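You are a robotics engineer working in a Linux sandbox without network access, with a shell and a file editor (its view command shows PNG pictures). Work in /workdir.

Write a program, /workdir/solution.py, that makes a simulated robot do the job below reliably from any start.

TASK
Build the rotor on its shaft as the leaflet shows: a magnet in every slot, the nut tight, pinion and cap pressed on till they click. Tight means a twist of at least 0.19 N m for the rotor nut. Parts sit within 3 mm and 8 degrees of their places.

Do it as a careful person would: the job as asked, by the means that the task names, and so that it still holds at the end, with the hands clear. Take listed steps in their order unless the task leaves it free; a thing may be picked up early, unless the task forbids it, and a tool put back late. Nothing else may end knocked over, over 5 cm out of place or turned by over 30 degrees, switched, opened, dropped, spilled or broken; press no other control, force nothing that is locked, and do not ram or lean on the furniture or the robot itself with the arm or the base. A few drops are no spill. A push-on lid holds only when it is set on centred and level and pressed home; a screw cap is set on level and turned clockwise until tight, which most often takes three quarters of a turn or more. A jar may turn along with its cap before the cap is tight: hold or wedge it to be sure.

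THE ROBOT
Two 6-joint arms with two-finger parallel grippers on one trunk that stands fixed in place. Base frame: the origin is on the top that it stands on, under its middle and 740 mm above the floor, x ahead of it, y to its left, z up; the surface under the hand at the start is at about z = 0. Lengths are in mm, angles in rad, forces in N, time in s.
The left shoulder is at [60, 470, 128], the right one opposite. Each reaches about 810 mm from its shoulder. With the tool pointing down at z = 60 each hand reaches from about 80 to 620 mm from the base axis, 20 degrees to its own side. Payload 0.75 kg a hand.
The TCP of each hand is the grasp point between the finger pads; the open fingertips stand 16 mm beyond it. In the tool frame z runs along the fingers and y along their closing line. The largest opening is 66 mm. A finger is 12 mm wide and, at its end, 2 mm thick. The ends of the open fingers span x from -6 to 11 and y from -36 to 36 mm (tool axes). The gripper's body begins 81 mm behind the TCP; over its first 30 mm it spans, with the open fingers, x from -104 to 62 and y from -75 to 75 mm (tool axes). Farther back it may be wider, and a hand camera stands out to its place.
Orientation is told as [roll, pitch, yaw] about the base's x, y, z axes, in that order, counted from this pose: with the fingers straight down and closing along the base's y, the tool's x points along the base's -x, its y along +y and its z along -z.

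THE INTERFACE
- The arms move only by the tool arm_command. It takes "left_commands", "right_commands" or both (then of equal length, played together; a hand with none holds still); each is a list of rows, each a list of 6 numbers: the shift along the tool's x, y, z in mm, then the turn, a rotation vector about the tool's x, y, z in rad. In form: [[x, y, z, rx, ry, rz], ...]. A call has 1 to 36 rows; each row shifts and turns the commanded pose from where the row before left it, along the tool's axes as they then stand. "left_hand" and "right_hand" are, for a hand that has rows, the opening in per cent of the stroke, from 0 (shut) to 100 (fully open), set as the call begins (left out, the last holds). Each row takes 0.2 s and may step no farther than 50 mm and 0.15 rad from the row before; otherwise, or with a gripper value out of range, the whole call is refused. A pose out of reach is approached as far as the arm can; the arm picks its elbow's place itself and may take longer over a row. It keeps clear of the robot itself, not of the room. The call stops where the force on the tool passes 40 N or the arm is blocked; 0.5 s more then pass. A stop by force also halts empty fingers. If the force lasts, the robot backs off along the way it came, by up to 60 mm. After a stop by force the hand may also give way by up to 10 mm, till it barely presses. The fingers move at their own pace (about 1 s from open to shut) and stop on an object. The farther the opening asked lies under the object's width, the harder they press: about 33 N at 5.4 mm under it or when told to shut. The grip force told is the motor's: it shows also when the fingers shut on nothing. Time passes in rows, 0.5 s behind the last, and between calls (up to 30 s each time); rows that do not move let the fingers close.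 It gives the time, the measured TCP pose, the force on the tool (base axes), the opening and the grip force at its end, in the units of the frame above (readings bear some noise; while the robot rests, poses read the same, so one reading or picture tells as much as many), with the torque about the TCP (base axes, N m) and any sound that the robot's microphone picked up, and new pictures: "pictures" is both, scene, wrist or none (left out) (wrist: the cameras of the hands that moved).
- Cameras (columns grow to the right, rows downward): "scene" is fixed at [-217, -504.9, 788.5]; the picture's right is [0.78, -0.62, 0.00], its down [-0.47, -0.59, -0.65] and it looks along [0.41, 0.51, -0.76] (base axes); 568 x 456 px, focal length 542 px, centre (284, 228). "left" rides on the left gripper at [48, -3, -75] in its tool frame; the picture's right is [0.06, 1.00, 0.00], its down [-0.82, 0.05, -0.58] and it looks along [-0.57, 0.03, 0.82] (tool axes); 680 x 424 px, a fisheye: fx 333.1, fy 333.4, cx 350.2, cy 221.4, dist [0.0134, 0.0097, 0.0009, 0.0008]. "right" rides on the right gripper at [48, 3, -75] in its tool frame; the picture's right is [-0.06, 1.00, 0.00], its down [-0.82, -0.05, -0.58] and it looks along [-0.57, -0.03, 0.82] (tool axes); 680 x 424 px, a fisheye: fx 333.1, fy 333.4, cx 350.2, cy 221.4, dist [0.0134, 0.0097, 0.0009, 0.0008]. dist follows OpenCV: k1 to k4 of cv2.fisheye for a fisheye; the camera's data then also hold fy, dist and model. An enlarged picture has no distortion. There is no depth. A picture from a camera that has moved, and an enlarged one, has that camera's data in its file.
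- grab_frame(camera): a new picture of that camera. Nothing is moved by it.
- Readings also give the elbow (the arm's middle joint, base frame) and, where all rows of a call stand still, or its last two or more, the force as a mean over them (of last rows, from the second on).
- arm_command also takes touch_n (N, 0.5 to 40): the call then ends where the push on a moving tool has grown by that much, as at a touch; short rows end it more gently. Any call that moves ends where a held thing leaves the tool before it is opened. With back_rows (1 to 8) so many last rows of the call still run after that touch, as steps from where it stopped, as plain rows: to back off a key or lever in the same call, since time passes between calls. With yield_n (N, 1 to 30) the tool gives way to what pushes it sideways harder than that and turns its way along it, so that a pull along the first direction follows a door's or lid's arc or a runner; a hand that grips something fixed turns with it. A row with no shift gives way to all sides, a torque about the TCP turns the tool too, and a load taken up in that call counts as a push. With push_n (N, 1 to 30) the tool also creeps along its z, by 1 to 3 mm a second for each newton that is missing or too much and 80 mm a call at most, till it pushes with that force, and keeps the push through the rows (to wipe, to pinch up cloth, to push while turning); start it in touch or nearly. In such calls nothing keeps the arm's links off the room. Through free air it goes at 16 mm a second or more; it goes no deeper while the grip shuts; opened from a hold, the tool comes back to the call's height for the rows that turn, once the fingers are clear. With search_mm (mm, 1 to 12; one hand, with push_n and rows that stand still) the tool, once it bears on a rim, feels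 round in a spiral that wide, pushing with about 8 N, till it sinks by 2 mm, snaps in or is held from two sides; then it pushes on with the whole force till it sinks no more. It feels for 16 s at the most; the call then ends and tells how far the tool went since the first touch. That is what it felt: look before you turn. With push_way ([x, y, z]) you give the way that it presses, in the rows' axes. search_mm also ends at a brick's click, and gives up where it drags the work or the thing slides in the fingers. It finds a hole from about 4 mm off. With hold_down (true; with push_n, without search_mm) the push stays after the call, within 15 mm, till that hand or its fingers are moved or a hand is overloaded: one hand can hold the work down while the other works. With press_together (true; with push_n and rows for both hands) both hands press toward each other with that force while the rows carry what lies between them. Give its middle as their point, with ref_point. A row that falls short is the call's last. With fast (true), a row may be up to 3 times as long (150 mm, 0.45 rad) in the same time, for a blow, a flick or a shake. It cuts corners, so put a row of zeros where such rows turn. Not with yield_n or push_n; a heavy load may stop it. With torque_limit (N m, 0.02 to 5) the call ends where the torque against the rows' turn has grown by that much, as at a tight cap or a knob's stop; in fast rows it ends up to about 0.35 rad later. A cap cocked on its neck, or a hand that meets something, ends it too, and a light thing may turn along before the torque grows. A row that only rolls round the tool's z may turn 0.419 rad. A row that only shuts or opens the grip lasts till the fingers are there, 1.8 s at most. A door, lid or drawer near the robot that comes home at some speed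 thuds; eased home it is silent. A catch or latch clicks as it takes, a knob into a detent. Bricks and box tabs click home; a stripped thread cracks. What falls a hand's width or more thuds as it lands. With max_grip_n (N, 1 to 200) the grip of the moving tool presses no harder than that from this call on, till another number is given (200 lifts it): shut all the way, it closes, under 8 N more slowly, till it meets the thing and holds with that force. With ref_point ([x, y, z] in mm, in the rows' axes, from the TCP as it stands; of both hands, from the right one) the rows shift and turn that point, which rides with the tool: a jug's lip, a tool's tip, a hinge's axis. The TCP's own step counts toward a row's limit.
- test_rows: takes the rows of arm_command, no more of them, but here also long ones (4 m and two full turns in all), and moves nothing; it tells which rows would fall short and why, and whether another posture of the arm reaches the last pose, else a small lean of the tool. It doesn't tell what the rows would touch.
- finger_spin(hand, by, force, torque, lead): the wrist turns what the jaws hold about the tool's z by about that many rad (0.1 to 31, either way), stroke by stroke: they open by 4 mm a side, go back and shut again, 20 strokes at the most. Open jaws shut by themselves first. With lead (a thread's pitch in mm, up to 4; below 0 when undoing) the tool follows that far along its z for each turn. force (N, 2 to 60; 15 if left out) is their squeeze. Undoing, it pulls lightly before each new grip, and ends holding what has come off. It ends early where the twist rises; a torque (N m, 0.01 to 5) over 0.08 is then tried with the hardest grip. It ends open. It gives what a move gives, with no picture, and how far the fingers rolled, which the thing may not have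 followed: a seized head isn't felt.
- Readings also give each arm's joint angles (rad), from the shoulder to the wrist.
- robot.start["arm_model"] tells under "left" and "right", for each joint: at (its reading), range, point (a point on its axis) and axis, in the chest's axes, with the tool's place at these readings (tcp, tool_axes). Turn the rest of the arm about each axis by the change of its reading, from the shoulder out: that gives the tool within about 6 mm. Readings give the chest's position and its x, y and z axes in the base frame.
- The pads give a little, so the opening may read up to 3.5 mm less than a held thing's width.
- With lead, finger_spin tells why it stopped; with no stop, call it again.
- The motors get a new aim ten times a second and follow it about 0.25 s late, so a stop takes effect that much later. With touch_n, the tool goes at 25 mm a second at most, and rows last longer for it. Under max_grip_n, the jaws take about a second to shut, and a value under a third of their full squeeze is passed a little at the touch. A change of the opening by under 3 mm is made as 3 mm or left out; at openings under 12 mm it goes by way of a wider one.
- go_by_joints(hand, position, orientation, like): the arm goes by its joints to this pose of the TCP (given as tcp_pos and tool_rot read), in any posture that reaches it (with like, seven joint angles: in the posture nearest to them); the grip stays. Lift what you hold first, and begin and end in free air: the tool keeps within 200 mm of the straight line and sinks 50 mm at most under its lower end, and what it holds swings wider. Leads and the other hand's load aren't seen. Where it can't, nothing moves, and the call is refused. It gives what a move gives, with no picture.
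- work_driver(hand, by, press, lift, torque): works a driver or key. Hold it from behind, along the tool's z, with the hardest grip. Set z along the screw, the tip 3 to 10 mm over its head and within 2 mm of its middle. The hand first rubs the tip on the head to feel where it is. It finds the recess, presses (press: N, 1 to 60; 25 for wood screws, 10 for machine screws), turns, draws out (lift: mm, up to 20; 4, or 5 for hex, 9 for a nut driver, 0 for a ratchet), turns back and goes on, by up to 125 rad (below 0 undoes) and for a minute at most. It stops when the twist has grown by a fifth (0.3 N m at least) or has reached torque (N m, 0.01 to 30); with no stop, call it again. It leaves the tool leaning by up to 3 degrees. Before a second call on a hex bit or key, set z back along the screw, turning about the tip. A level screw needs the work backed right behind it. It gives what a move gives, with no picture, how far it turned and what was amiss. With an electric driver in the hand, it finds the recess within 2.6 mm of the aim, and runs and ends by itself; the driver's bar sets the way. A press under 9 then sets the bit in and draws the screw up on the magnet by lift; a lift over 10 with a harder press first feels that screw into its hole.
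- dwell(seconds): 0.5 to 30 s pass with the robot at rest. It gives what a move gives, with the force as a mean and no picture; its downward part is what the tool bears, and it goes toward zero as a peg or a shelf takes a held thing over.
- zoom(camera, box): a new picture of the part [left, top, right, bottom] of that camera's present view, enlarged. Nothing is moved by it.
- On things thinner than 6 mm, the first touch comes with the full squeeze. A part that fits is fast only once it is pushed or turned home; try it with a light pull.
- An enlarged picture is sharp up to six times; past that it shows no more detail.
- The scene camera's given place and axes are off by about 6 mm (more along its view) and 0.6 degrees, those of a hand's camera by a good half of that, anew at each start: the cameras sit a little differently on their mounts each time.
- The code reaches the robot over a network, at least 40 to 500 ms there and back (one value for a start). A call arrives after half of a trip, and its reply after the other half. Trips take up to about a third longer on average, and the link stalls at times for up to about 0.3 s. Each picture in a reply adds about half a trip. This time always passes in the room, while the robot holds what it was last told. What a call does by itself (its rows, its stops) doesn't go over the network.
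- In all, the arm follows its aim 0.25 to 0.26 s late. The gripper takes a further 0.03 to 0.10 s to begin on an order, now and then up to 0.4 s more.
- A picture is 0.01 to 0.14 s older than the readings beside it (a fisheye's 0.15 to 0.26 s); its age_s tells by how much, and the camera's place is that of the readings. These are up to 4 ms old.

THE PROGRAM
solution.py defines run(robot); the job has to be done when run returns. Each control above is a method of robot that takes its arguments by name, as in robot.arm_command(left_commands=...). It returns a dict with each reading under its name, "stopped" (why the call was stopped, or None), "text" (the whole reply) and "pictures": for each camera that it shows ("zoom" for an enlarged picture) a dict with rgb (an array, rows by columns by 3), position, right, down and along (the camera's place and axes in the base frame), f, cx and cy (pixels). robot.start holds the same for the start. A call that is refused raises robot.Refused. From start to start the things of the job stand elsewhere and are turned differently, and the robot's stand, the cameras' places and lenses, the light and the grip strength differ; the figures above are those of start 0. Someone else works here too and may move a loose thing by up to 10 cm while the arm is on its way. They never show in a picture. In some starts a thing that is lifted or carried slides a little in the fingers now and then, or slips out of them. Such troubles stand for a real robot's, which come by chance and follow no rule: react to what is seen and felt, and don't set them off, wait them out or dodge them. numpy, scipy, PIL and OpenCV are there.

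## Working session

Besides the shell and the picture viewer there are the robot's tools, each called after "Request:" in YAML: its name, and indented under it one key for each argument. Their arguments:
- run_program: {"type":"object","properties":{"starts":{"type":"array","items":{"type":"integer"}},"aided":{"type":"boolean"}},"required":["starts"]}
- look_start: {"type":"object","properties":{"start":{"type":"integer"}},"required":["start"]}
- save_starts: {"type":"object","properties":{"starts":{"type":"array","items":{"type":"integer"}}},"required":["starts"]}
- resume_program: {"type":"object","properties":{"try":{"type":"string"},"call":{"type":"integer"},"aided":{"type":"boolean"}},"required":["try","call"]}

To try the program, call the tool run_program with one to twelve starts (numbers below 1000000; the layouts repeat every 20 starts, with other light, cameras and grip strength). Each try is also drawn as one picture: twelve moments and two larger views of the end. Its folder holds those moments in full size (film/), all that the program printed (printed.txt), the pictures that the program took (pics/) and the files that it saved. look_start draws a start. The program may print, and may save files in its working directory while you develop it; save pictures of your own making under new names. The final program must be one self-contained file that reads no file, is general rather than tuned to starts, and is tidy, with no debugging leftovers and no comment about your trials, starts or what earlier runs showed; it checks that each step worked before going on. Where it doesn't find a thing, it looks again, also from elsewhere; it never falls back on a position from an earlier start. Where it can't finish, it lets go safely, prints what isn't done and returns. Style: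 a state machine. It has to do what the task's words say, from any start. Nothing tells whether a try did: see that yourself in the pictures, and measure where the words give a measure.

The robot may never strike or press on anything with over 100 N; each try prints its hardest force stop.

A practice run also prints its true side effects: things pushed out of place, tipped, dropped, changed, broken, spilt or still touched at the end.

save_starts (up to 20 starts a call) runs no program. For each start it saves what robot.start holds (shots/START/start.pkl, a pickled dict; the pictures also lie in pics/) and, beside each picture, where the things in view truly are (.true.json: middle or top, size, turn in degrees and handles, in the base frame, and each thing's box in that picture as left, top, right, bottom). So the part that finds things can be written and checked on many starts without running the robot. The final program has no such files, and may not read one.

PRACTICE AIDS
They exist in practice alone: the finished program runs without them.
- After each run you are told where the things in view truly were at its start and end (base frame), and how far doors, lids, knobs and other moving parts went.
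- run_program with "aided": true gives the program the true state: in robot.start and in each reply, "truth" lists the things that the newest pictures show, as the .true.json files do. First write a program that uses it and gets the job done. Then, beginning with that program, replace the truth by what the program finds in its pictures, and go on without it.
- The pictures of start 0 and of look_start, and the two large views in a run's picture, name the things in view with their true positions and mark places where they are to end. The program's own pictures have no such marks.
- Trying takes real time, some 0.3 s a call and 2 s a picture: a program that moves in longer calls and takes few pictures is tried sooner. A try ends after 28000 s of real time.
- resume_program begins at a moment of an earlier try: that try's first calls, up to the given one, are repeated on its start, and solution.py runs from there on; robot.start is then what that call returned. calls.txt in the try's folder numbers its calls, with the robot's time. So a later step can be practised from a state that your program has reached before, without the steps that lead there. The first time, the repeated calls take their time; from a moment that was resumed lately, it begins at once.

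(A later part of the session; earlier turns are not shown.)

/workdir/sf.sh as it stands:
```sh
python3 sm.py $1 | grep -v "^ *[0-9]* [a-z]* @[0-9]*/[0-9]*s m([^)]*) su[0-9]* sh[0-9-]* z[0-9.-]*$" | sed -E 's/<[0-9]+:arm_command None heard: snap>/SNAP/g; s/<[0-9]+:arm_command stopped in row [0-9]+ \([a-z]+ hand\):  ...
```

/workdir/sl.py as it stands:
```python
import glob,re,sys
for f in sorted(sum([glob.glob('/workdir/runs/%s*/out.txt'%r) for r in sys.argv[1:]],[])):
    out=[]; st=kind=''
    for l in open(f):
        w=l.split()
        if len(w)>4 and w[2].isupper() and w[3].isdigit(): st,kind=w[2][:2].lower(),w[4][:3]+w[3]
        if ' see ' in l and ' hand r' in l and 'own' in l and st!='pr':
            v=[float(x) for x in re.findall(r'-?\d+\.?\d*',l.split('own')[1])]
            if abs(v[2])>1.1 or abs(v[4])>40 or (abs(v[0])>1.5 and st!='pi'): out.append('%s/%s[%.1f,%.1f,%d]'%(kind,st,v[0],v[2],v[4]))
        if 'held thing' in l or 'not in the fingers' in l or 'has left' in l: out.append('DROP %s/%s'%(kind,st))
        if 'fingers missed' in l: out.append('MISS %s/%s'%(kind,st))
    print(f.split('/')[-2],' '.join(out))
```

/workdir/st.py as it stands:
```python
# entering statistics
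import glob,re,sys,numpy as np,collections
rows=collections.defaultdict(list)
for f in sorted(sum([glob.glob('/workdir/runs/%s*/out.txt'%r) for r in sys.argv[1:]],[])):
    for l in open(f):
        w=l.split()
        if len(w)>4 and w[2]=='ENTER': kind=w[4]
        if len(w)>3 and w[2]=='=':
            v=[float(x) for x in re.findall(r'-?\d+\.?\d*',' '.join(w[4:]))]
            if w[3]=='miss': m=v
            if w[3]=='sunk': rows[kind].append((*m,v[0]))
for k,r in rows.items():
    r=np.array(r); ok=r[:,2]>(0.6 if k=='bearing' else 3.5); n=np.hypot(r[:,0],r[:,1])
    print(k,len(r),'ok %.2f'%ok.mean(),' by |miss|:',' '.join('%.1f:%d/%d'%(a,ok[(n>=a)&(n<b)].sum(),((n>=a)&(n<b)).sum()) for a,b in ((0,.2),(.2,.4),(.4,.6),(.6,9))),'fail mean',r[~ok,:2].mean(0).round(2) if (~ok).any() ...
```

Request:
run_program:
  starts: [71,72,74,75,76,77,78,79,80,93,81,82]

```text
start 71: the program ran to its end; ended at 1199 s after 545 calls; force stops 0; side effects: none; picture: runs/039_start71/film.png
truly, at the start (base frame, mm): brass end ring middle [42.0, 151.0, 4.0], turned -131.0 degrees; brass end ring middle [102.0, 290.0, 4.0], turned 132.0 degrees; slotted rotor core middle [181.0, 187.0, 10.0], turned 170.0 degrees; slotted rotor core middle [227.0, 340.0, 10.0], turned 172.0 degrees; rotor magnet middle [74.0, -94.0, 16.0], turned -99.0 degrees; rotor magnet middle [68.0, -130.0, 16.0], turned -99.0 degrees; rotor magnet middle [63.0, -166.0, 16.0], turned -99.0 degrees; rotor magnet middle [57.0, -201.0, 16.0], turned -99.0 degrees; rotor magnet middle [52.0, -237.0, 16.0], turned -99.0 degrees; rotor magnet middle [46.0, -272.0, 16.0], turned -99.0 degrees; rotor magnet middle [139.0, -104.0, 16.0], turned -99.0 degrees; rotor magnet middle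 [133.0, -140.0, 16.0], turned -99.0 degrees; rotor magnet middle [128.0, -176.0, 16.0], turned -99.0 degrees; rotor magnet middle [123.0, -211.0, 16.0], turned -99.0 degrees; rotor magnet middle [117.0, -247.0, 16.0], turned -99.0 degrees; rotor magnet middle [112.0, -282.0, 16.0], turned -99.0 degrees
truly, at the end (base frame, mm): brass end ring middle [200.0, 40.0, 98.0], turned 178.0 degrees; brass end ring middle [200.0, 40.0, 50.0], turned 178.0 degrees; slotted rotor core middle [201.0, 40.0, 64.0], turned 179.0 degrees; slotted rotor core middle [200.0, 40.0, 84.0], turned 178.0 degrees; pinion bearing middle [200.0, 40.0, 133.0], turned 8.0 degrees; rotor nut middle [200.0, 40.0, 107.0], turned -145.0 degrees; sun pinion middle [200.0, 40.0, 124.0], turned -150.0 degrees; retaining cap middle [200.0, 40.0, 145.0], turned 153.0 degrees; magnet comb middle [93.0, -189.0, 6.0], turned -99.0 degrees; pinion block middle [269.0, -110.0, 10.0], turned -102.0 degrees; rotor shaft middle [200.0, 40.0, 63.0], turned 178.0 degrees

start 72: the program ran to its end; ended at 1167 s after 569 calls; force stops 0; side effects: none; picture: runs/039_start72/film.png
truly, at the start (base frame, mm): brass end ring middle [24.0, 187.0, 4.0], turned -143.0 degrees; brass end ring middle [117.0, 228.0, 4.0], turned -173.0 degrees; slotted rotor core middle [202.0, 158.0, 10.0], turned 162.0 degrees; slotted rotor core middle [259.0, 329.0, 10.0], turned -168.0 degrees; rotor magnet middle [109.0, -117.0, 16.0], turned -117.0 degrees; rotor magnet middle [93.0, -149.0, 16.0], turned -117.0 degrees; rotor magnet middle [76.0, -182.0, 16.0], turned -117.0 degrees; rotor magnet middle [60.0, -214.0, 16.0], turned -117.0 degrees; rotor magnet middle [43.0, -246.0, 16.0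], turned -117.0 degrees; rotor magnet middle [27.0, -278.0, 16.0], turned -117.0 degrees; rotor magnet middle [168.0, -148.0, 16.0], turned -117.0 degrees; rotor magnet middle [151.0, -180.0, 16.0], turned -117.0 degrees; rotor magnet middle [135.0, -212.0, 16.0], turned -117.0 degrees; rotor magnet middle [119.0, -244.0, 16.0], turned -117.0 degrees; rotor magnet middle [102.0, -276.0, 16.0], turned -117.0 degrees; rotor magnet middle [86.0, -308.0, 16.0], turned -117.0 degrees
truly, at the end (base frame, mm): brass end ring middle [200.0, 40.0, 98.0], turned 178.0 degrees; brass end ring middle [200.0, 40.0, 50.0], turned 178.0 degrees; slotted rotor core middle [200.0, 40.0, 84.0], turned -179.0 degrees; slotted rotor core middle [200.0, 40.0, 64.0], turned -179.0 degrees; rotor magnet middle [182.0, 50.0, 64.0], turned 150.0 degrees; rotor magnet middle [199.0, 61.0, 64.0], turned -89.0 degrees; rotor magnet middle [218.0, 52.0, 64.0], turned -149.0 degrees; rotor magnet middle [218.0, 31.0, 64.0], turned -30.0 degrees; rotor magnet middle [200.0, 19.0, 64.0], turned -90.0 degrees; rotor magnet middle [182.0, 30.0, 64.0], turned -150.0 degrees; rotor magnet middle [182.0, 50.0, 84.0], turned 150.0 degrees; rotor magnet middle [200.0, 61.0, 84.0], turned -89.0 degrees; rotor magnet middle [219.0, 51.0, 84.0], turned -149.0 degrees; rotor magnet middle [219.0, 30.0, 84.0], turned -30.0 degrees; rotor magnet middle [201.0, 20.0, 84.0], turned -89.0 degrees; rotor magnet middle [182.0, 30.0, 84.0], turned -149.0 degrees

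start 74: the program ran to its end; ended at 1207 s after 586 calls; force stops 0; side effects: none; picture: runs/039_start74/film.png
truly, at the start (base frame, mm): brass end ring middle [104.0, 97.0, 4.0], turned -141.0 degrees; brass end ring middle [77.0, 239.0, 4.0], turned 156.0 degrees; slotted rotor core middle [201.0, 90.0, 10.0], turned 156.0 degrees; slotted rotor core middle [198.0, 263.0, 10.0], turned -161.0 degrees; rotor magnet middle [0.0, -150.0, 16.0], turned -71.0 degrees; rotor magnet middle [12.0, -184.0, 16.0], turned -71.0 degrees; rotor magnet middle [24.0, -218.0, 16.0], turned -71.0 degrees; rotor magnet middle [36.0, -252.0, 16.0], turned -71.0 degrees; rotor magnet middle [48.0, -286.0, 16.0], turned -71.0 degrees; rotor magnet middle [60.0, -320.0, 16.0], turned -71.0 degrees; rotor magnet middle [62.0, -128.0, 16.0], turned -71.0 degrees; rotor magnet middle [74.0, -162.0, 16.0], turned -71.0 degrees; rotor magnet middle [86.0, -196.0, 16.0], turned -71.0 degrees; rotor magnet middle [98.0, -230.0, 16.0], turned -71.0 degrees; rotor magnet middle [110.0, -264.0, 16.0], turned -71.0 degrees; rotor magnet middle [122.0, -298.0, 16.0], turned -71.0 degrees
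truly, at the end (base frame, mm): brass end ring middle [200.0, -10.0, 98.0], turned 176.0 degrees; brass end ring middle [200.0, -10.0, 50.0], turned 177.0 degrees; slotted rotor core middle [200.0, -10.0, 64.0], turned 177.0 degrees; slotted rotor core middle [200.0, -10.0, 84.0], turned 175.0 degrees; rotor magnet middle [183.0, 1.0, 64.0], turned -32.0 degrees; rotor magnet middle [201.0, 11.0, 64.0], turned 86.0 degrees; rotor magnet middle [219.0, -1.0, 64.0], turned 27.0 degrees; rotor magnet middle [217.0, -22.0, 64.0], turned -33.0 degrees; rotor magnet middle [198.0, -31.0, 64.0], turned -93.0 degrees; rotor magnet middle [181.0, -19.0, 64.0], turned -153.0 degrees; rotor magnet middle [183.0, 1.0, 84.0], turned -35.0 degrees; rotor magnet middle [202.0, 10.0, 84.0], turned 85.0 degrees; rotor magnet middle [219.0, -2.0, 84.0], turned 24.0 degrees; rotor magnet middle [217.0, -22.0, 84.0], turned -35.0 degrees; rotor magnet middle [199.0, -31.0, 84.0], turned -94.0 degrees; rotor magnet middle [181.0, -19.0, 84.0], turned -154.0 degrees

start 75: the program ran to its end; ended at 1157 s after 545 calls; force stops 0; side effects: none; picture: runs/039_start75/film.png
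truly, at the start (base frame, mm): brass end ring middle [82.0, 194.0, 4.0], turned -162.0 degrees; brass end ring middle [145.0, 320.0, 4.0], turned 125.0 degrees; slotted rotor core middle [75.0, 84.0, 10.0], turned 172.0 degrees; slotted rotor core middle [191.0, 194.0, 10.0], turned -129.0 degrees; rotor magnet middle [119.0, -109.0, 16.0], turned -88.0 degrees; rotor magnet middle [120.0, -145.0, 16.0], turned -88.0 degrees; rotor magnet middle [122.0, -181.0, 16.0], turned -88.0 degrees; rotor magnet middle [123.0, -217.0, 16.0], turned -88.0 degrees; rotor magnet middle [125.0, -253.0, 16.0], turned -88.0 degrees; rotor magnet middle [126.0, -289.0, 16.0], turned -88.0 degrees; rotor magnet middle [185.0, -106.0, 16.0], turned -88.0 degrees; rotor magnet middle [186.0, -142.0, 16.0], turned -88.0 degrees; rotor magnet middle [188.0, -178.0, 16.0], turned -88.0 degrees; rotor magnet middle [189.0, -214.0, 16.0], turned -88.0 degrees; rotor magnet middle [191.0, -250.0, 16.0], turned -88.0 degrees; rotor magnet middle [192.0, -286.0, 16.0], turned -88.0 degrees
truly, at the end (base frame, mm): brass end ring middle [200.0, 40.0, 98.0], turned 178.0 degrees; brass end ring middle [200.0, 40.0, 50.0], turned 178.0 degrees; slotted rotor core middle [200.0, 40.0, 84.0], turned 179.0 degrees; slotted rotor core middle [200.0, 40.0, 64.0], turned 179.0 degrees; rotor magnet middle [182.0, 51.0, 64.0], turned -32.0 degrees; rotor magnet middle [201.0, 60.0, 64.0], turned 89.0 degrees; rotor magnet middle [219.0, 50.0, 64.0], turned 29.0 degrees; rotor magnet middle [218.0, 29.0, 64.0], turned -31.0 degrees; rotor magnet middle [199.0, 19.0, 64.0], turned -91.0 degrees; rotor magnet middle [182.0, 30.0, 64.0], turned -151.0 degrees; rotor magnet middle [182.0, 50.0,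 84.0], turned -32.0 degrees; rotor magnet middle [200.0, 61.0, 84.0], turned 89.0 degrees; rotor magnet middle [218.0, 50.0, 84.0], turned 29.0 degrees; rotor magnet middle [218.0, 29.0, 84.0], turned -32.0 degrees; rotor magnet middle [199.0, 19.0, 84.0], turned -91.0 degrees; rotor magnet middle [181.0, 30.0, 84.0], turned -150.0 degrees

start 76: the program ran to its end; ended at 1176 s after 555 calls; force stops 0; side effects: none; picture: runs/039_start76/film.png
truly, at the start (base frame, mm): brass end ring middle [85.0, 108.0, 4.0], turned 163.0 degrees; brass end ring middle [48.0, 324.0, 4.0], turned -175.0 degrees; slotted rotor core middle [212.0, 179.0, 10.0], turned 176.0 degrees; slotted rotor core middle [179.0, 289.0, 10.0], turned -178.0 degrees; rotor magnet middle [80.0, -89.0, 16.0], turned -86.0 degrees; rotor magnet middle [83.0, -125.0, 16.0], turned -86.0 degrees; rotor magnet middle [85.0, -161.0, 16.0], turned -86.0 degrees; rotor magnet middle [88.0, -197.0, 16.0], turned -86.0 degrees; rotor magnet middle [90.0, -232.0, 16.0], turned -86.0 degrees; rotor magnet middle [92.0, -268.0, 16.0], turned -86.0 degrees; rotor magnet middle [146.0, -84.0, 16.0], turned -86.0 degrees; rotor magnet middle [149.0, -120.0, 16.0], turned -86.0 degrees; rotor magnet middle [151.0, -156.0, 16.0], turned -86.0 degrees; rotor magnet middle [153.0, -192.0, 16.0], turned -86.0 degrees; rotor magnet middle [156.0, -228.0, 16.0], turned -86.0 degrees; rotor magnet middle [158.0, -264.0, 16.0], turned -86.0 degrees
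truly, at the end (base frame, mm): brass end ring middle [201.0, 40.0, 50.0], turned -180.0 degrees; brass end ring middle [48.0, 324.0, 4.0], turned -175.0 degrees; slotted rotor core middle [201.0, 40.0, 64.0], turned 179.0 degrees; slotted rotor core middle [201.0, 40.0, 84.0], turned -179.0 degrees; rotor magnet middle [214.0, -27.0, 10.0], turned 27.0 degrees; rotor magnet middle [200.0, 60.0, 84.0], turned -89.0 degrees; rotor magnet middle [219.0, 51.0, 84.0], turned 32.0 degrees; rotor magnet middle [219.0, 30.0, 84.0], turned -28.0 degrees; rotor magnet middle [202.0, 19.0, 84.0], turned -87.0 degrees; rotor magnet middle [183.0, 29.0, 84.0], turned -147.0 degrees; pinion bearing middle [278.0, 229.0, 5.0], turned -72.0 degrees; rotor nut middle [267.0, 102.0, 5.0], turned -66.0 degrees; sun pinion middle [245.0, -75.0, 30.0], turned -85.0 degrees; retaining cap middle [230.0, -206.0, 8.0], turned -102.0 degrees; magnet comb middle [119.0, -176.0, 6.0], turned -86.0 degrees; pinion block middle [245.0, -75.0, 10.0], turned -85.0 degrees
Not done (no magnet is to be found): magnet, ring, nut, pinion, bearing, cap

start 77: the program ran to its end; ended at 1154 s after 606 calls; force stops 0; side effects: none; picture: runs/039_start77/film.png
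truly, at the start (base frame, mm): brass end ring middle [55.0, 182.0, 4.0], turned -155.0 degrees; brass end ring middle [54.0, 292.0, 4.0], turned 140.0 degrees; slotted rotor core middle [84.0, 75.0, 10.0], turned -160.0 degrees; slotted rotor core middle [162.0, 301.0, 10.0], turned -139.0 degrees; rotor magnet middle [2.0, -100.0, 16.0], turned -80.0 degrees; rotor magnet middle [8.0, -136.0, 16.0], turned -80.0 degrees; rotor magnet middle [15.0, -171.0, 16.0], turned -80.0 degrees; rotor magnet middle [21.0, -207.0, 16.0], turned -80.0 degrees; rotor magnet middle [28.0, -242.0, 16.0], turned -80.0 degrees; rotor magnet middle [34.0, -277.0, 16.0], turned -80.0 degrees; rotor magnet middle [67.0, -89.0, 16.0], turned -80.0 degrees; rotor magnet middle [73.0, -124.0, 16.0], turned -80.0 degrees; rotor magnet middle [80.0, -159.0, 16.0], turned -80.0 degrees; rotor magnet middle [86.0, -195.0, 16.0], turned -80.0 degrees; rotor magnet middle [93.0, -230.0, 16.0], turned -80.0 degrees; rotor magnet middle [99.0, -266.0, 16.0], turned -80.0 degrees
truly, at the end (base frame, mm): brass end ring middle [200.0, 40.0, 50.0], turned 178.0 degrees; brass end ring middle [200.0, 40.0, 98.0], turned 179.0 degrees; slotted rotor core middle [200.0, 40.0, 64.0], turned 179.0 degrees; slotted rotor core middle [200.0, 40.0, 84.0], turned 178.0 degrees; rotor magnet middle [199.0, 61.0, 64.0], turned -91.0 degrees; rotor magnet middle [218.0, 50.0, 64.0], turned 27.0 degrees; rotor magnet middle [217.0, 29.0, 64.0], turned -31.0 degrees; rotor magnet middle [199.0, 19.0, 64.0], turned -92.0 degrees; rotor magnet middle [182.0, 30.0, 64.0], turned -152.0 degrees; rotor magnet middle [182.0, 51.0, 84.0], turned -32.0 degrees; rotor magnet middle [200.0, 61.0, 84.0], turned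 -92.0 degrees; rotor magnet middle [218.0, 50.0, 84.0], turned 28.0 degrees; rotor magnet middle [218.0, 29.0, 84.0], turned -31.0 degrees; rotor magnet middle [199.0, 19.0, 84.0], turned -92.0 degrees; rotor magnet middle [181.0, 31.0, 84.0], turned -152.0 degrees; pinion bearing middle [200.0, 40.0, 133.0], turned -37.0 degrees

start 78: the program ran to its end; ended at 1266 s after 547 calls; force stops 0; side effects: none; picture: runs/039_start78/film.png
truly, at the start (base frame, mm): brass end ring middle [19.0, 150.0, 4.0], turned -175.0 degrees; brass end ring middle [61.0, 257.0, 4.0], turned 164.0 degrees; slotted rotor core middle [91.0, 41.0, 10.0], turned -175.0 degrees; slotted rotor core middle [161.0, 170.0, 10.0], turned -154.0 degrees; rotor magnet middle [27.0, -124.0, 16.0], turned -59.0 degrees; rotor magnet middle [46.0, -155.0, 16.0], turned -59.0 degrees; rotor magnet middle [64.0, -186.0, 16.0], turned -59.0 degrees; rotor magnet middle [83.0, -217.0, 16.0], turned -59.0 degrees; rotor magnet middle [101.0, -247.0, 16.0], turned -59.0 degrees; rotor magnet middle [120.0, -278.0, 16.0], turned -59.0 degrees; rotor magnet middle [83.0, -90.0, 16.0], turned -59.0 degrees; rotor magnet middle [102.0, -121.0, 16.0], turned -59.0 degrees; rotor magnet middle [121.0, -152.0, 16.0], turned -59.0 degrees; rotor magnet middle [139.0, -183.0, 16.0], turned -59.0 degrees; rotor magnet middle [158.0, -213.0, 16.0], turned -59.0 degrees; rotor magnet middle [176.0, -244.0, 16.0], turned -59.0 degrees
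truly, at the end (base frame, mm): brass end ring middle [200.0, -10.0, 98.0], turned 178.0 degrees; brass end ring middle [201.0, -10.0, 50.0], turned 178.0 degrees; slotted rotor core middle [200.0, -10.0, 84.0], turned 178.0 degrees; slotted rotor core middle [200.0, -10.0, 64.0], turned 178.0 degrees; rotor magnet middle [182.0, 0.0, 64.0], turned -32.0 degrees; rotor magnet middle [201.0, 10.0, 64.0], turned 88.0 degrees; rotor magnet middle [219.0, -1.0, 64.0], turned 28.0 degrees; rotor magnet middle [218.0, -21.0, 64.0], turned -32.0 degrees; rotor magnet middle [199.0, -32.0, 64.0], turned -92.0 degrees; rotor magnet middle [182.0, -20.0, 64.0], turned -152.0 degrees; rotor magnet middle [182.0, 1.0, 84.0], turned -32.0 degrees; rotor magnet middle [201.0, 11.0, 84.0], turned 88.0 degrees; rotor magnet middle [219.0, 0.0, 84.0], turned 28.0 degrees; rotor magnet middle [218.0, -21.0, 84.0], turned -31.0 degrees; rotor magnet middle [200.0, -31.0, 84.0], turned 88.0 degrees; rotor magnet middle [182.0, -20.0, 84.0], turned -152.0 degrees

start 79: the program ran to its end; ended at 1073 s after 540 calls; force stops 0; side effects: none; picture: runs/039_start79/film.png
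truly, at the start (base frame, mm): brass end ring middle [56.0, 102.0, 4.0], turned -166.0 degrees; brass end ring middle [91.0, 232.0, 4.0], turned 138.0 degrees; slotted rotor core middle [201.0, 166.0, 10.0], turned 148.0 degrees; slotted rotor core middle [200.0, 264.0, 10.0], turned -133.0 degrees; rotor magnet middle [121.0, -55.0, 16.0], turned -89.0 degrees; rotor magnet middle [121.0, -91.0, 16.0], turned -89.0 degrees; rotor magnet middle [122.0, -127.0, 16.0], turned -89.0 degrees; rotor magnet middle [123.0, -163.0, 16.0], turned -89.0 degrees; rotor magnet middle [124.0, -199.0, 16.0], turned -89.0 degrees; rotor magnet middle [125.0, -235.0, 16.0], turned -89.0 degrees; rotor magnet middle [187.0, -54.0, 16.0], turned -89.0 degrees; rotor magnet middle [187.0, -90.0, 16.0], turned -89.0 degrees; rotor magnet middle [188.0, -126.0, 16.0], turned -89.0 degrees; rotor magnet middle [189.0, -162.0, 16.0], turned -89.0 degrees; rotor magnet middle [190.0, -198.0, 16.0], turned -89.0 degrees; rotor magnet middle [191.0, -234.0, 16.0], turned -89.0 degrees
truly, at the end (base frame, mm): brass end ring middle [200.0, 40.0, 50.0], turned 178.0 degrees; brass end ring middle [200.0, 40.0, 98.0], turned 177.0 degrees; slotted rotor core middle [200.0, 40.0, 84.0], turned 178.0 degrees; slotted rotor core middle [200.0, 40.0, 64.0], turned 178.0 degrees; rotor magnet middle [182.0, 51.0, 64.0], turned 149.0 degrees; rotor magnet middle [201.0, 61.0, 64.0], turned 89.0 degrees; rotor magnet middle [219.0, 50.0, 64.0], turned 28.0 degrees; rotor magnet middle [218.0, 29.0, 64.0], turned -32.0 degrees; rotor magnet middle [199.0, 19.0, 64.0], turned -92.0 degrees; rotor magnet middle [182.0, 30.0, 64.0], turned -152.0 degrees; rotor magnet middle [183.0, 50.0, 84.0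], turned -32.0 degrees; rotor magnet middle [201.0, 61.0, 84.0], turned 89.0 degrees; rotor magnet middle [219.0, 49.0, 84.0], turned 28.0 degrees; rotor magnet middle [218.0, 29.0, 84.0], turned -33.0 degrees; rotor magnet middle [199.0, 19.0, 84.0], turned -92.0 degrees; rotor magnet middle [182.0, 30.0, 84.0], turned -152.0 degrees

start 80: the program ran to its end; ended at 1293 s after 615 calls; force stops 0; side effects: none; picture: runs/039_start80/film.png
truly, at the start (base frame, mm): brass end ring middle [183.0, 150.0, 4.0], turned -164.0 degrees; brass end ring middle [60.0, 237.0, 4.0], turned 163.0 degrees; slotted rotor core middle [183.0, 59.0, 10.0], turned 154.0 degrees; slotted rotor core middle [212.0, 240.0, 10.0], turned -141.0 degrees; rotor magnet middle [44.0, -91.0, 16.0], turned -92.0 degrees; rotor magnet middle [43.0, -127.0, 16.0], turned -92.0 degrees; rotor magnet middle [42.0, -163.0, 16.0], turned -92.0 degrees; rotor magnet middle [41.0, -199.0, 16.0], turned -92.0 degrees; rotor magnet middle [40.0, -235.0, 16.0], turned -92.0 degrees; rotor magnet middle [38.0, -271.0, 16.0], turned -92.0 degrees; rotor magnet middle [110.0, -93.0, 16.0], turned -92.0 degrees; rotor magnet middle [109.0, -129.0, 16.0], turned -92.0 degrees; rotor magnet middle [108.0, -165.0, 16.0], turned -92.0 degrees; rotor magnet middle [107.0, -201.0, 16.0], turned -92.0 degrees; rotor magnet middle [106.0, -237.0, 16.0], turned -92.0 degrees; rotor magnet middle [104.0, -273.0, 16.0], turned -92.0 degrees
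truly, at the end (base frame, mm): brass end ring middle [200.0, -60.0, 50.0], turned 178.0 degrees; brass end ring middle [200.0, -60.0, 98.0], turned 178.0 degrees; slotted rotor core middle [200.0, -60.0, 84.0], turned 179.0 degrees; slotted rotor core middle [200.0, -60.0, 64.0], turned 178.0 degrees; rotor magnet middle [219.0, -50.0, 64.0], turned 28.0 degrees; rotor magnet middle [217.0, -72.0, 64.0], turned -31.0 degrees; rotor magnet middle [199.0, -81.0, 64.0], turned -92.0 degrees; rotor magnet middle [182.0, -70.0, 64.0], turned -152.0 degrees; rotor magnet middle [182.0, -50.0, 84.0], turned -32.0 degrees; rotor magnet middle [200.0, -39.0, 84.0], turned 88.0 degrees; rotor magnet middle [218.0, -51.0, 84.0], turned 28.0 degrees; rotor magnet middle [218.0, -71.0, 84.0], turned -31.0 degrees; rotor magnet middle [200.0, -82.0, 84.0], turned -92.0 degrees; rotor magnet middle [182.0, -71.0, 84.0], turned -152.0 degrees; pinion bearing middle [200.0, -60.0, 133.0], turned -64.0 degrees; rotor nut middle [200.0, -60.0, 107.0], turned -101.0 degrees

start 93: the program ran to its end; ended at 1359 s after 613 calls; force stops 0; side effects: none; picture: runs/039_start93/film.png
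truly, at the start (base frame, mm): brass end ring middle [99.0, 15.0, 4.0], turned -171.0 degrees; slotted rotor core middle [199.0, 91.0, 10.0], turned 134.0 degrees; slotted rotor core middle [198.0, 213.0, 10.0], turned -169.0 degrees; rotor magnet middle [3.0, -152.0, 16.0], turned -65.0 degrees; rotor magnet middle [17.0, -185.0, 16.0], turned -65.0 degrees; rotor magnet middle [32.0, -218.0, 16.0], turned -65.0 degrees; rotor magnet middle [47.0, -250.0, 16.0], turned -65.0 degrees; rotor magnet middle [62.0, -283.0, 16.0], turned -65.0 degrees; rotor magnet middle [77.0, -316.0, 16.0], turned -65.0 degrees; rotor magnet middle [63.0, -125.0, 16.0], turned -65.0 degrees; rotor magnet middle [78.0, -157.0, 16.0], turned -65.0 degrees; rotor magnet middle [92.0, -190.0, 16.0], turned -65.0 degrees; rotor magnet middle [107.0, -223.0, 16.0], turned -65.0 degrees; rotor magnet middle [122.0, -256.0, 16.0], turned -65.0 degrees; rotor magnet middle [137.0, -288.0, 16.0], turned -65.0 degrees; pinion bearing middle [300.0, 197.0, 5.0], turned -67.0 degrees
truly, at the end (base frame, mm): brass end ring middle [200.0, -60.0, 98.0], turned 178.0 degrees; brass end ring middle [200.0, -60.0, 50.0], turned 178.0 degrees; slotted rotor core middle [200.0, -60.0, 64.0], turned 179.0 degrees; slotted rotor core middle [200.0, -60.0, 84.0], turned 179.0 degrees; rotor magnet middle [182.0, -50.0, 84.0], turned -31.0 degrees; rotor magnet middle [200.0, -39.0, 84.0], turned 90.0 degrees; rotor magnet middle [218.0, -50.0, 84.0], turned 29.0 degrees; rotor magnet middle [218.0, -71.0, 84.0], turned -30.0 degrees; rotor magnet middle [181.0, -70.0, 84.0], turned -152.0 degrees; pinion bearing middle [200.0, -59.0, 133.0], turned -67.0 degrees; rotor nut middle [200.0, -60.0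, 107.0], turned -172.0 degrees; sun pinion middle [200.0, -60.0, 124.0], turned 60.0 degrees; retaining cap middle [200.0, -60.0, 145.0], turned -26.0 degrees; pinion block middle [247.0, -168.0, 10.0], turned -112.0 degrees; magnet comb middle [70.0, -220.0, 6.0], turned -65.0 degrees; rotor shaft middle [200.0, -60.0, 63.0], turned 179.0 degrees

start 81: the program ran to its end; ended at 1293 s after 618 calls; force stops 0; side effects: none; picture: runs/039_start81/film.png
truly, at the start (base frame, mm): brass end ring middle [40.0, 95.0, 4.0], turned -160.0 degrees; brass end ring middle [41.0, 322.0, 4.0], turned 154.0 degrees; slotted rotor core middle [153.0, 143.0, 10.0], turned -172.0 degrees; slotted rotor core middle [251.0, 319.0, 10.0], turned -179.0 degrees; rotor magnet middle [63.0, -90.0, 16.0], turned -81.0 degrees; rotor magnet middle [68.0, -126.0, 16.0], turned -81.0 degrees; rotor magnet middle [73.0, -161.0, 16.0], turned -81.0 degrees; rotor magnet middle [79.0, -197.0, 16.0], turned -81.0 degrees; rotor magnet middle [84.0, -233.0, 16.0], turned -81.0 degrees; rotor magnet middle [89.0, -268.0, 16.0], turned -81.0 degrees; rotor magnet middle [128.0, -80.0, 16.0], turned -81.0 degrees; rotor magnet middle [133.0, -116.0, 16.0], turned -81.0 degrees; rotor magnet middle [138.0, -152.0, 16.0], turned -81.0 degrees; rotor magnet middle [144.0, -187.0, 16.0], turned -81.0 degrees; rotor magnet middle [149.0, -223.0, 16.0], turned -81.0 degrees; rotor magnet middle [154.0, -259.0, 16.0], turned -81.0 degrees
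truly, at the end (base frame, mm): brass end ring middle [200.0, 40.0, 50.0], turned 178.0 degrees; brass end ring middle [200.0, 40.0, 98.0], turned 178.0 degrees; slotted rotor core middle [200.0, 40.0, 84.0], turned 179.0 degrees; slotted rotor core middle [200.0, 40.0, 64.0], turned 178.0 degrees; rotor magnet middle [183.0, 51.0, 64.0], turned -32.0 degrees; rotor magnet middle [201.0, 61.0, 64.0], turned -91.0 degrees; rotor magnet middle [218.0, 50.0, 64.0], turned 28.0 degrees; rotor magnet middle [218.0, 28.0, 64.0], turned -31.0 degrees; rotor magnet middle [200.0, 19.0, 64.0], turned -90.0 degrees; rotor magnet middle [182.0, 30.0, 64.0], turned -152.0 degrees; rotor magnet middle [182.0, 51.0, 84.0], turned -31.0 degrees; rotor magnet middle [200.0, 61.0, 84.0], turned 89.0 degrees; rotor magnet middle [218.0, 50.0, 84.0], turned 29.0 degrees; rotor magnet middle [218.0, 29.0, 84.0], turned -30.0 degrees; rotor magnet middle [200.0, 19.0, 84.0], turned -91.0 degrees; rotor magnet middle [182.0, 30.0, 84.0], turned -151.0 degrees

start 82: the program ran to its end; ended at 1120 s after 556 calls; force stops 0; side effects: none; picture: runs/039_start82/film.png
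truly, at the start (base frame, mm): brass end ring middle [16.0, 126.0, 4.0], turned -161.0 degrees; brass end ring middle [83.0, 298.0, 4.0], turned 138.0 degrees; slotted rotor core middle [178.0, 178.0, 10.0], turned 161.0 degrees; slotted rotor core middle [177.0, 312.0, 10.0], turned 176.0 degrees; rotor magnet middle [118.0, -85.0, 16.0], turned -103.0 degrees; rotor magnet middle [110.0, -120.0, 16.0], turned -103.0 degrees; rotor magnet middle [102.0, -155.0, 16.0], turned -103.0 degrees; rotor magnet middle [94.0, -190.0, 16.0], turned -103.0 degrees; rotor magnet middle [86.0, -226.0, 16.0], turned -103.0 degrees; rotor magnet middle [78.0, -261.0, 16.0], turned -103.0 degrees; rotor magnet middle [182.0, -100.0, 16.0], turned -103.0 degrees; rotor magnet middle [174.0, -135.0, 16.0], turned -103.0 degrees; rotor magnet middle [166.0, -170.0, 16.0], turned -103.0 degrees; rotor magnet middle [158.0, -205.0, 16.0], turned -103.0 degrees; rotor magnet middle [150.0, -240.0, 16.0], turned -103.0 degrees; rotor magnet middle [142.0, -275.0, 16.0], turned -103.0 degrees
truly, at the end (base frame, mm): brass end ring middle [200.0, 40.0, 50.0], turned 178.0 degrees; brass end ring middle [200.0, 40.0, 98.0], turned -180.0 degrees; slotted rotor core middle [200.0, 40.0, 64.0], turned 179.0 degrees; slotted rotor core middle [200.0, 40.0, 84.0], turned 179.0 degrees; rotor magnet middle [182.0, 50.0, 64.0], turned 148.0 degrees; rotor magnet middle [201.0, 60.0, 64.0], turned 89.0 degrees; rotor magnet middle [219.0, 49.0, 64.0], turned 29.0 degrees; rotor magnet middle [218.0, 29.0, 64.0], turned -32.0 degrees; rotor magnet middle [199.0, 19.0, 64.0], turned -92.0 degrees; rotor magnet middle [182.0, 30.0, 64.0], turned -151.0 degrees; rotor magnet middle [181.0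, 50.0, 84.0], turned -31.0 degrees; rotor magnet middle [200.0, 60.0, 84.0], turned 89.0 degrees; rotor magnet middle [218.0, 50.0, 84.0], turned 28.0 degrees; rotor magnet middle [218.0, 29.0, 84.0], turned -31.0 degrees; rotor magnet middle [199.0, 19.0, 84.0], turned -91.0 degrees; rotor magnet middle [181.0, 30.0, 84.0], turned -151.0 degrees
```

```bash
cd /workdir && W=700 ./sf.sh 039; python3 sl.py 039; python3 st.py 039
```

```text
039_start71; 5 mag@139 su9 sh11 F058:f0.62 z0.2; 16 nut@351 F140:b0.00 SURVEY@353 su6 sh6 TQ T0.4 z0.6; 17 pin@442 su9 sh1 z1.2 P z0.9 P SNAP z-0.2; 18 bea@486 su4 sh12 z12.3 P z0.7; 19 cap@514 su8 sh1 z1.4 P SNAP z0.1;
039_start72; 12 mag@287 su2 su12 sh12 z-0.0; 13 mag@309 F124:h0.71 su11 sh6 z-0.0; 15 rin@354 su0 F145:h0.52 su0 su6 sh2 z-0.2; 16 nut@392 su6 sh6 TQ T0.48 z0.8; 17 pin@458 su11 sh1 z0.8 P SNAP z-0.2; 18 bea@490 su1 sh14 z13.4 P z3.0 P z0.7; 19 cap@525 su2 su8 sh1 z1.4 P SNAP z0.2;
039_start74; 0 rin@0 <47:the fingers missed the ring> RECOVER@47 SURVEY@49 su7 sh1 z-0.4; 1 cor@81 F026:f1.00 su0 F030:f1.00 F032:f1.00 su8 sh1 z-0.0; 16 nut@415 su6 sh6 TQ T0.4 z0.1; 17 pin@492 su9 sh1 z1.0 P SNAP z-0.1; 18 bea@518 su2 sh14 z14.7 P z0.3; 19 cap@545 su7 sh1 z2.1 P z1.9 P SNAP z0.9;
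039_start75; 15 rin@329 su1 su2 su7 sh-0 z-0.5; 16 nut@366 su4 sh9 TQ T0.45 z-0.4; 17 pin@438 su11 sh1 z1.2 P z1.3 P SNAP z-0.0; 18 bea@480 su2 sh13 z13.9 P z0.6; 19 cap@510 su8 sh1 z1.7 P SNAP z0.8;
039_start76; 5 mag@138 <146:arm_command stopped in row 19 (right hand): the held thing left the to> <146:the right arm was stopped> RECOVER@146 SURVEY@148 su10 sh10 z0.0; 8 cor@220 su0 su0 su0 su0 su0 su0 su-0 su9 sh0 z-0.4;
039_start77; 6 mag@165 su8 sh10 F069:f0.35 F070:f0.36 z0.1; 13 mag@322 su1 su9 sh13 z0.0; 16 nut@397 su7 sh6 TQ T0.38 z-0.2; 17 pin@472 su7 sh1 z1.2 P SNAP z-0.3; 18 bea@513 su4 sh13 z13.7 P z1.2 P z0.6; 19 cap@562 su2 su8 sh1 z1.5 P SNAP z0.3;
039_start78; 2 mag@81 su2 su8 sh7 z0.0; 16 nut@359 su5 sh8 TQ T0.39 z0.4; 17 pin@439 su10 sh1 z1.0 P z1.0 P SNAP z-0.1; 18 bea@481 su1 sh12 z13.9 P z0.6; 19 cap@511 su8 sh1 z1.6 P SNAP z0.4;
039_start79; 14 mag@323 su9 sh9 F131:f0.58 F132:f0.75 z0.1; 16 nut@362 su7 sh6 TQ T0.4 z0.4; 17 pin@432 su8 sh1 z1.0 P SNAP z-0.2; 18 bea@457 su2 sh13 z13.9 P z0.8; 19 cap@485 su3 su2 su7 sh1 z1.4 P SNAP z0.4;
039_start80; 1 cor@63 <71:the fingers missed the core> RECOVER@71 SURVEY@73 su7 sh2 z-0.3; 8 cor@215 F077:b0.06 SURVEY@217 su11 sh-0 z-0.3; 16 nut@398 su6 sh6 TQ T0.41 z0.1; 17 pin@491 su-1 su10 sh1 z1.1 P SNAP z-0.3; 18 bea@535 su2 sh15 z14.7 P z2.4 P z0.2; 19 cap@579 su8 sh1 z1.4 P SNAP z1.6;
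039_start81; 0 rin@0 F016:f1.00 su8 sh1 z0.1; 16 nut@372 su6 sh6 TQ T0.46 z0.6; 17 pin@446 su0 su1 su8 sh1 z1.2 P z0.8 P z1.0 P SNAP z-0.3; 18 bea@547 su1 sh13 z13.3 P z0.8; 19 cap@579 su8 sh1 z1.4 P SNAP z0.4;
039_start82; 16 nut@381 su7 sh6 TQ T0.37 z0.1; 17 pin@452 su7 sh1 z1.0 P SNAP z-0.2; 18 bea@488 su2 sh14 z14.8 P z1.9 P z0.6; 19 cap@522 su8 sh1 z1.2 P SNAP z-0.3;
039_start93; 8 cor@194 su3 su3 su3 su1 su1 su3 su-1 su1 su-2 su5 sh4 z0.2; 15 rin@399 <405:the fingers missed the ring> RECOVER@405 SURVEY@407 su7 sh0 z0.5; 16 nut@436 su5 sh7 TQ T0.4 z0.7; 17 pin@509 su9 sh1 z1.2 P SNAP z-0.2; 18 bea@557 su1 sh12 z12.4 P z0.7; 19 cap@585 su7 sh2 z1.6 P SNAP z0.3;

039_start71 mag6/pi[-0.1,-1.2,0]
039_start72 mag6/ca[-0.0,-1.6,0] mag10/ca[-0.1,-2.0,0] mag13/ca[0.2,-2.9,0] mag13/en[-1.2,-0.3,60] mag14/ca[-0.0,-3.0,0] rin15/ca[0.3,0.2,-73]
039_start74 MISS rin0/pi mag10/ca[0.0,-2.7,0] mag11/ca[0.0,-1.6,0]
039_start75 
039_start76 mag3/ca[-0.1,-2.0,0] mag5/pi[-0.2,-1.4,3] DROP mag5/ca mag11/ca[-0.0,-2.3,0]
039_start77 
039_start78 mag11/ca[-0.0,-1.6,0]
039_start79 
039_start80 MISS cor1/pi mag9/pi[0.3,1.5,3]
039_start81 
039_start82 
039_start93 mag2/ca[0.3,-1.4,0] mag3/ca[-0.0,-1.2,-1] MISS rin15/pi
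ring 27 ok 0.85  by |miss|: 0.0:2/2 0.2:6/8 0.4:15/17 0.6:0/0 fail mean [-0.07 -0.19] ok mean [0.06 0.  ]
core 41 ok 0.59  by |miss|: 0.0:6/8 0.2:10/17 0.4:7/13 0.6:1/3 fail mean [-0.01  0.12] ok mean [-0.01 -0.06]
magnet 146 ok 0.98  by |miss|: 0.0:22/23 0.2:57/57 0.4:53/55 0.6:11/11 fail mean [-0.21 -0.01] ok mean [-0.04  0.01]
nut 11 ok 1.00  by |miss|: 0.0:2/2 0.2:7/7 0.4:1/1 0.6:1/1 fail mean  ok mean [ 0.14 -0.04]
pinion 14 ok 0.79  by |miss|: 0.0:4/4 0.2:0/1 0.4:4/5 0.6:3/4 fail mean [ 0.22 -0.4 ] ok mean [ 0.21 -0.02]
bearing 11 ok 1.00  by |miss|: 0.0:0/0 0.2:3/3 0.4:6/6 0.6:2/2 fail mean  ok mean [-0.01 -0.07]
cap 15 ok 0.73  by |miss|: 0.0:2/2 0.2:6/8 0.4:2/4 0.6:1/1 fail mean [-0.19 -0.03] ok mean [-0.06 -0.14]
```

View /workdir/runs/039_start76/film.png

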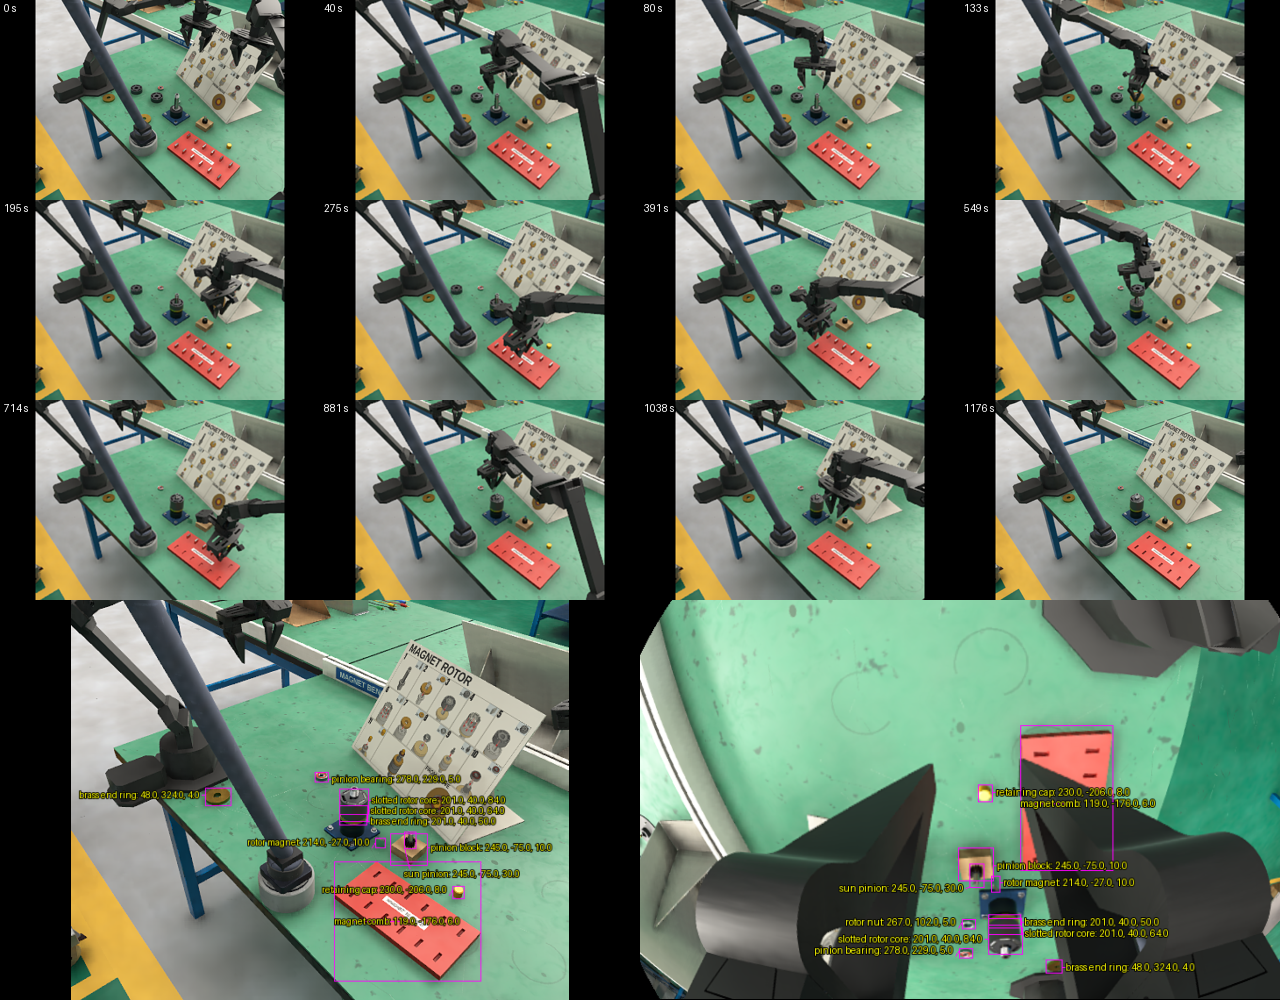

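```bash
cd /workdir && cat cl.sh; sed -n '/FIND 5/,/CARRY 5/p' runs/039_start76/out.txt | head -30 | cut -c1-220; grep -n "held thing" -A8 runs/039_start76/out.txt | cut -c1-260; ls runs/039_start76 runs/039_start76/m | grep -i map; cat show.py
```

```text
#!/bin/bash
# cl.sh RUN from to : compact log
awk -v a=${2:-0} -v b=${3:-99999} '$1+0>=a && $1+0<=b && $1 ~ /^[0-9]+$/' runs/$1*/out.txt | grep -v "${X:- mv }\|FIND\|CHOOSE\|RELEASE\|Traceback" | sed 's/  */ /g; s/\. / /g; s/\.\]/]/g; s/-0 /0 /g; s/-0\]/0]/g; s/\[ /[/g' | cut -c1-${W:-190}
 138  302.8 FIND 5 magnet
 140  309.7   see 049 r bench r10 q0.98 v1.00 s0 hand[-0.3 -0.1 -0.3  0.1  1.6 -0. ] own[-1.  -0.8  0.   0.2 -0.  -5.6]
 140  309.7 PICK 5 magnet
 144  316.6   see 050 r hand r10 q0.99 v1.00 s1 hand[-0.  -0.  -0.  -0.1  0.1  0.1] own[-0.2 -0.1 -1.4  0.5  3.9  1.7]
 144  316.6 CARRY 5 magnet
 156  346.0 FIND 5 magnet
 158  351.3   see 051 r bench r10 q0.95 v1.00 s0 hand[-0.3 -0.1  0.2 -0.1  1.3  0.1] own[-0.1  0.2 -0.   0.1  0.  -7.8]
 158  351.3 PICK 5 magnet
 162  358.3   see 052 r hand r10 q0.93 v1.00 s1 hand[-0.  -0.  -0.   0.1 -0.1 -0. ] own[ 0.2 -0.1  0.   0.4 -3.  -0. ]
 162  358.3 CARRY 5 magnet
111: 146  328.9   TEXT arm_command stopped in row 19 (right hand): the held thing left the tool; the commanded pose is now the measured one heard: thud | stopped in row 19 (right hand): the held thing left the tool; the commanded pose is now the measured one
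112- 146  328.9 TROUBLE the right arm was stopped
113- 146  328.9 RECOVER 5 magnet
114- 148  331.1 SURVEY 5 magnet
115- 156  346.0 CHOOSE 5 magnet
116- 156  346.0 FIND 5 magnet
117- 158  351.3   see 051 r bench r10 q0.95 v1.00 s0 hand[-0.3 -0.1  0.2 -0.1  1.3  0.1] own[-0.1  0.2 -0.   0.1  0.  -7.8]
118- 158  351.3 PICK 5 magnet
119- 162  358.3   see 052 r hand r10 q0.93 v1.00 s1 hand[-0.  -0.  -0.   0.1 -0.1 -0. ] own[ 0.2 -0.1  0.   0.4 -3.  -0. ]
map0013.jpg
map0022.jpg
map0032.jpg
map0041.jpg
map0156.jpg
map0440.jpg
map0448.jpg
map0457.jpg
map0465.jpg
map0474.jpg
map0508.jpg
map0543.jpg
map0551.jpg
# show.py RUNGLOB cols size n n n ... -> /tmp/a.png (measure overlays by number)
import sys,glob,cv2,numpy as np
from off0 import save
ims=[]
for run in sorted(glob.glob('/workdir/runs/'+sys.argv[1]+'*')):
  for n in sys.argv[4:]:
    for f in sorted(glob.glob(run+'/m/'+('map*' if n=='map' else '*_%03d'%int(n))+'.jpg')):
        im=cv2.imread(f)[...,::-1]; s=int(sys.argv[3]); ims.append(cv2.resize(im,(s,s*im.shape[0]//im.shape[1]),interpolation=cv2.INTER_AREA))
save(ims,'/tmp/a.png',int(sys.argv[2]))
```

```bash
cd /workdir && python3 - <<'E'
import cv2,numpy as np,glob
ims=[]
for n in ('0156','0440','0448','0457'):
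    im=cv2.imread('runs/039_start76/m/map%s.jpg'%n)
    x,y=214+60,-27+430
    ims.append(cv2.resize(im[y-90:y+90,x-90:x+90],None,fx=2.6,fy=2.6,interpolation=cv2.INTER_CUBIC))
cv2.imwrite('/tmp/a.png',np.vstack([np.hstack(ims[:2]),np.hstack(ims[2:])]))
E
ls runs/039_start76/pics | sed -n 1,5p; ls runs/039_start76/pics | grep -v json | grep -n "right" | sed -n 1,20p | tr '\n' ' '
```

```text
000_left.json
000_left.png
000_right.json
000_right.png
000_scene.json
2:000_right.png 5:009_right.png 6:012_right.png 7:014_right.png 8:017_right.png 49:185_right.png 50:187_right.png 51:189_right.png 52:191_right.png 117:487_right.png 118:489_right.png 119:491_right.png 120:493_right.png 121:495_right.png 122:497_right.png 123:499_right.png 124:501_right.png 133:522_right.png 134:524_right.png 135:526_right.png 
```

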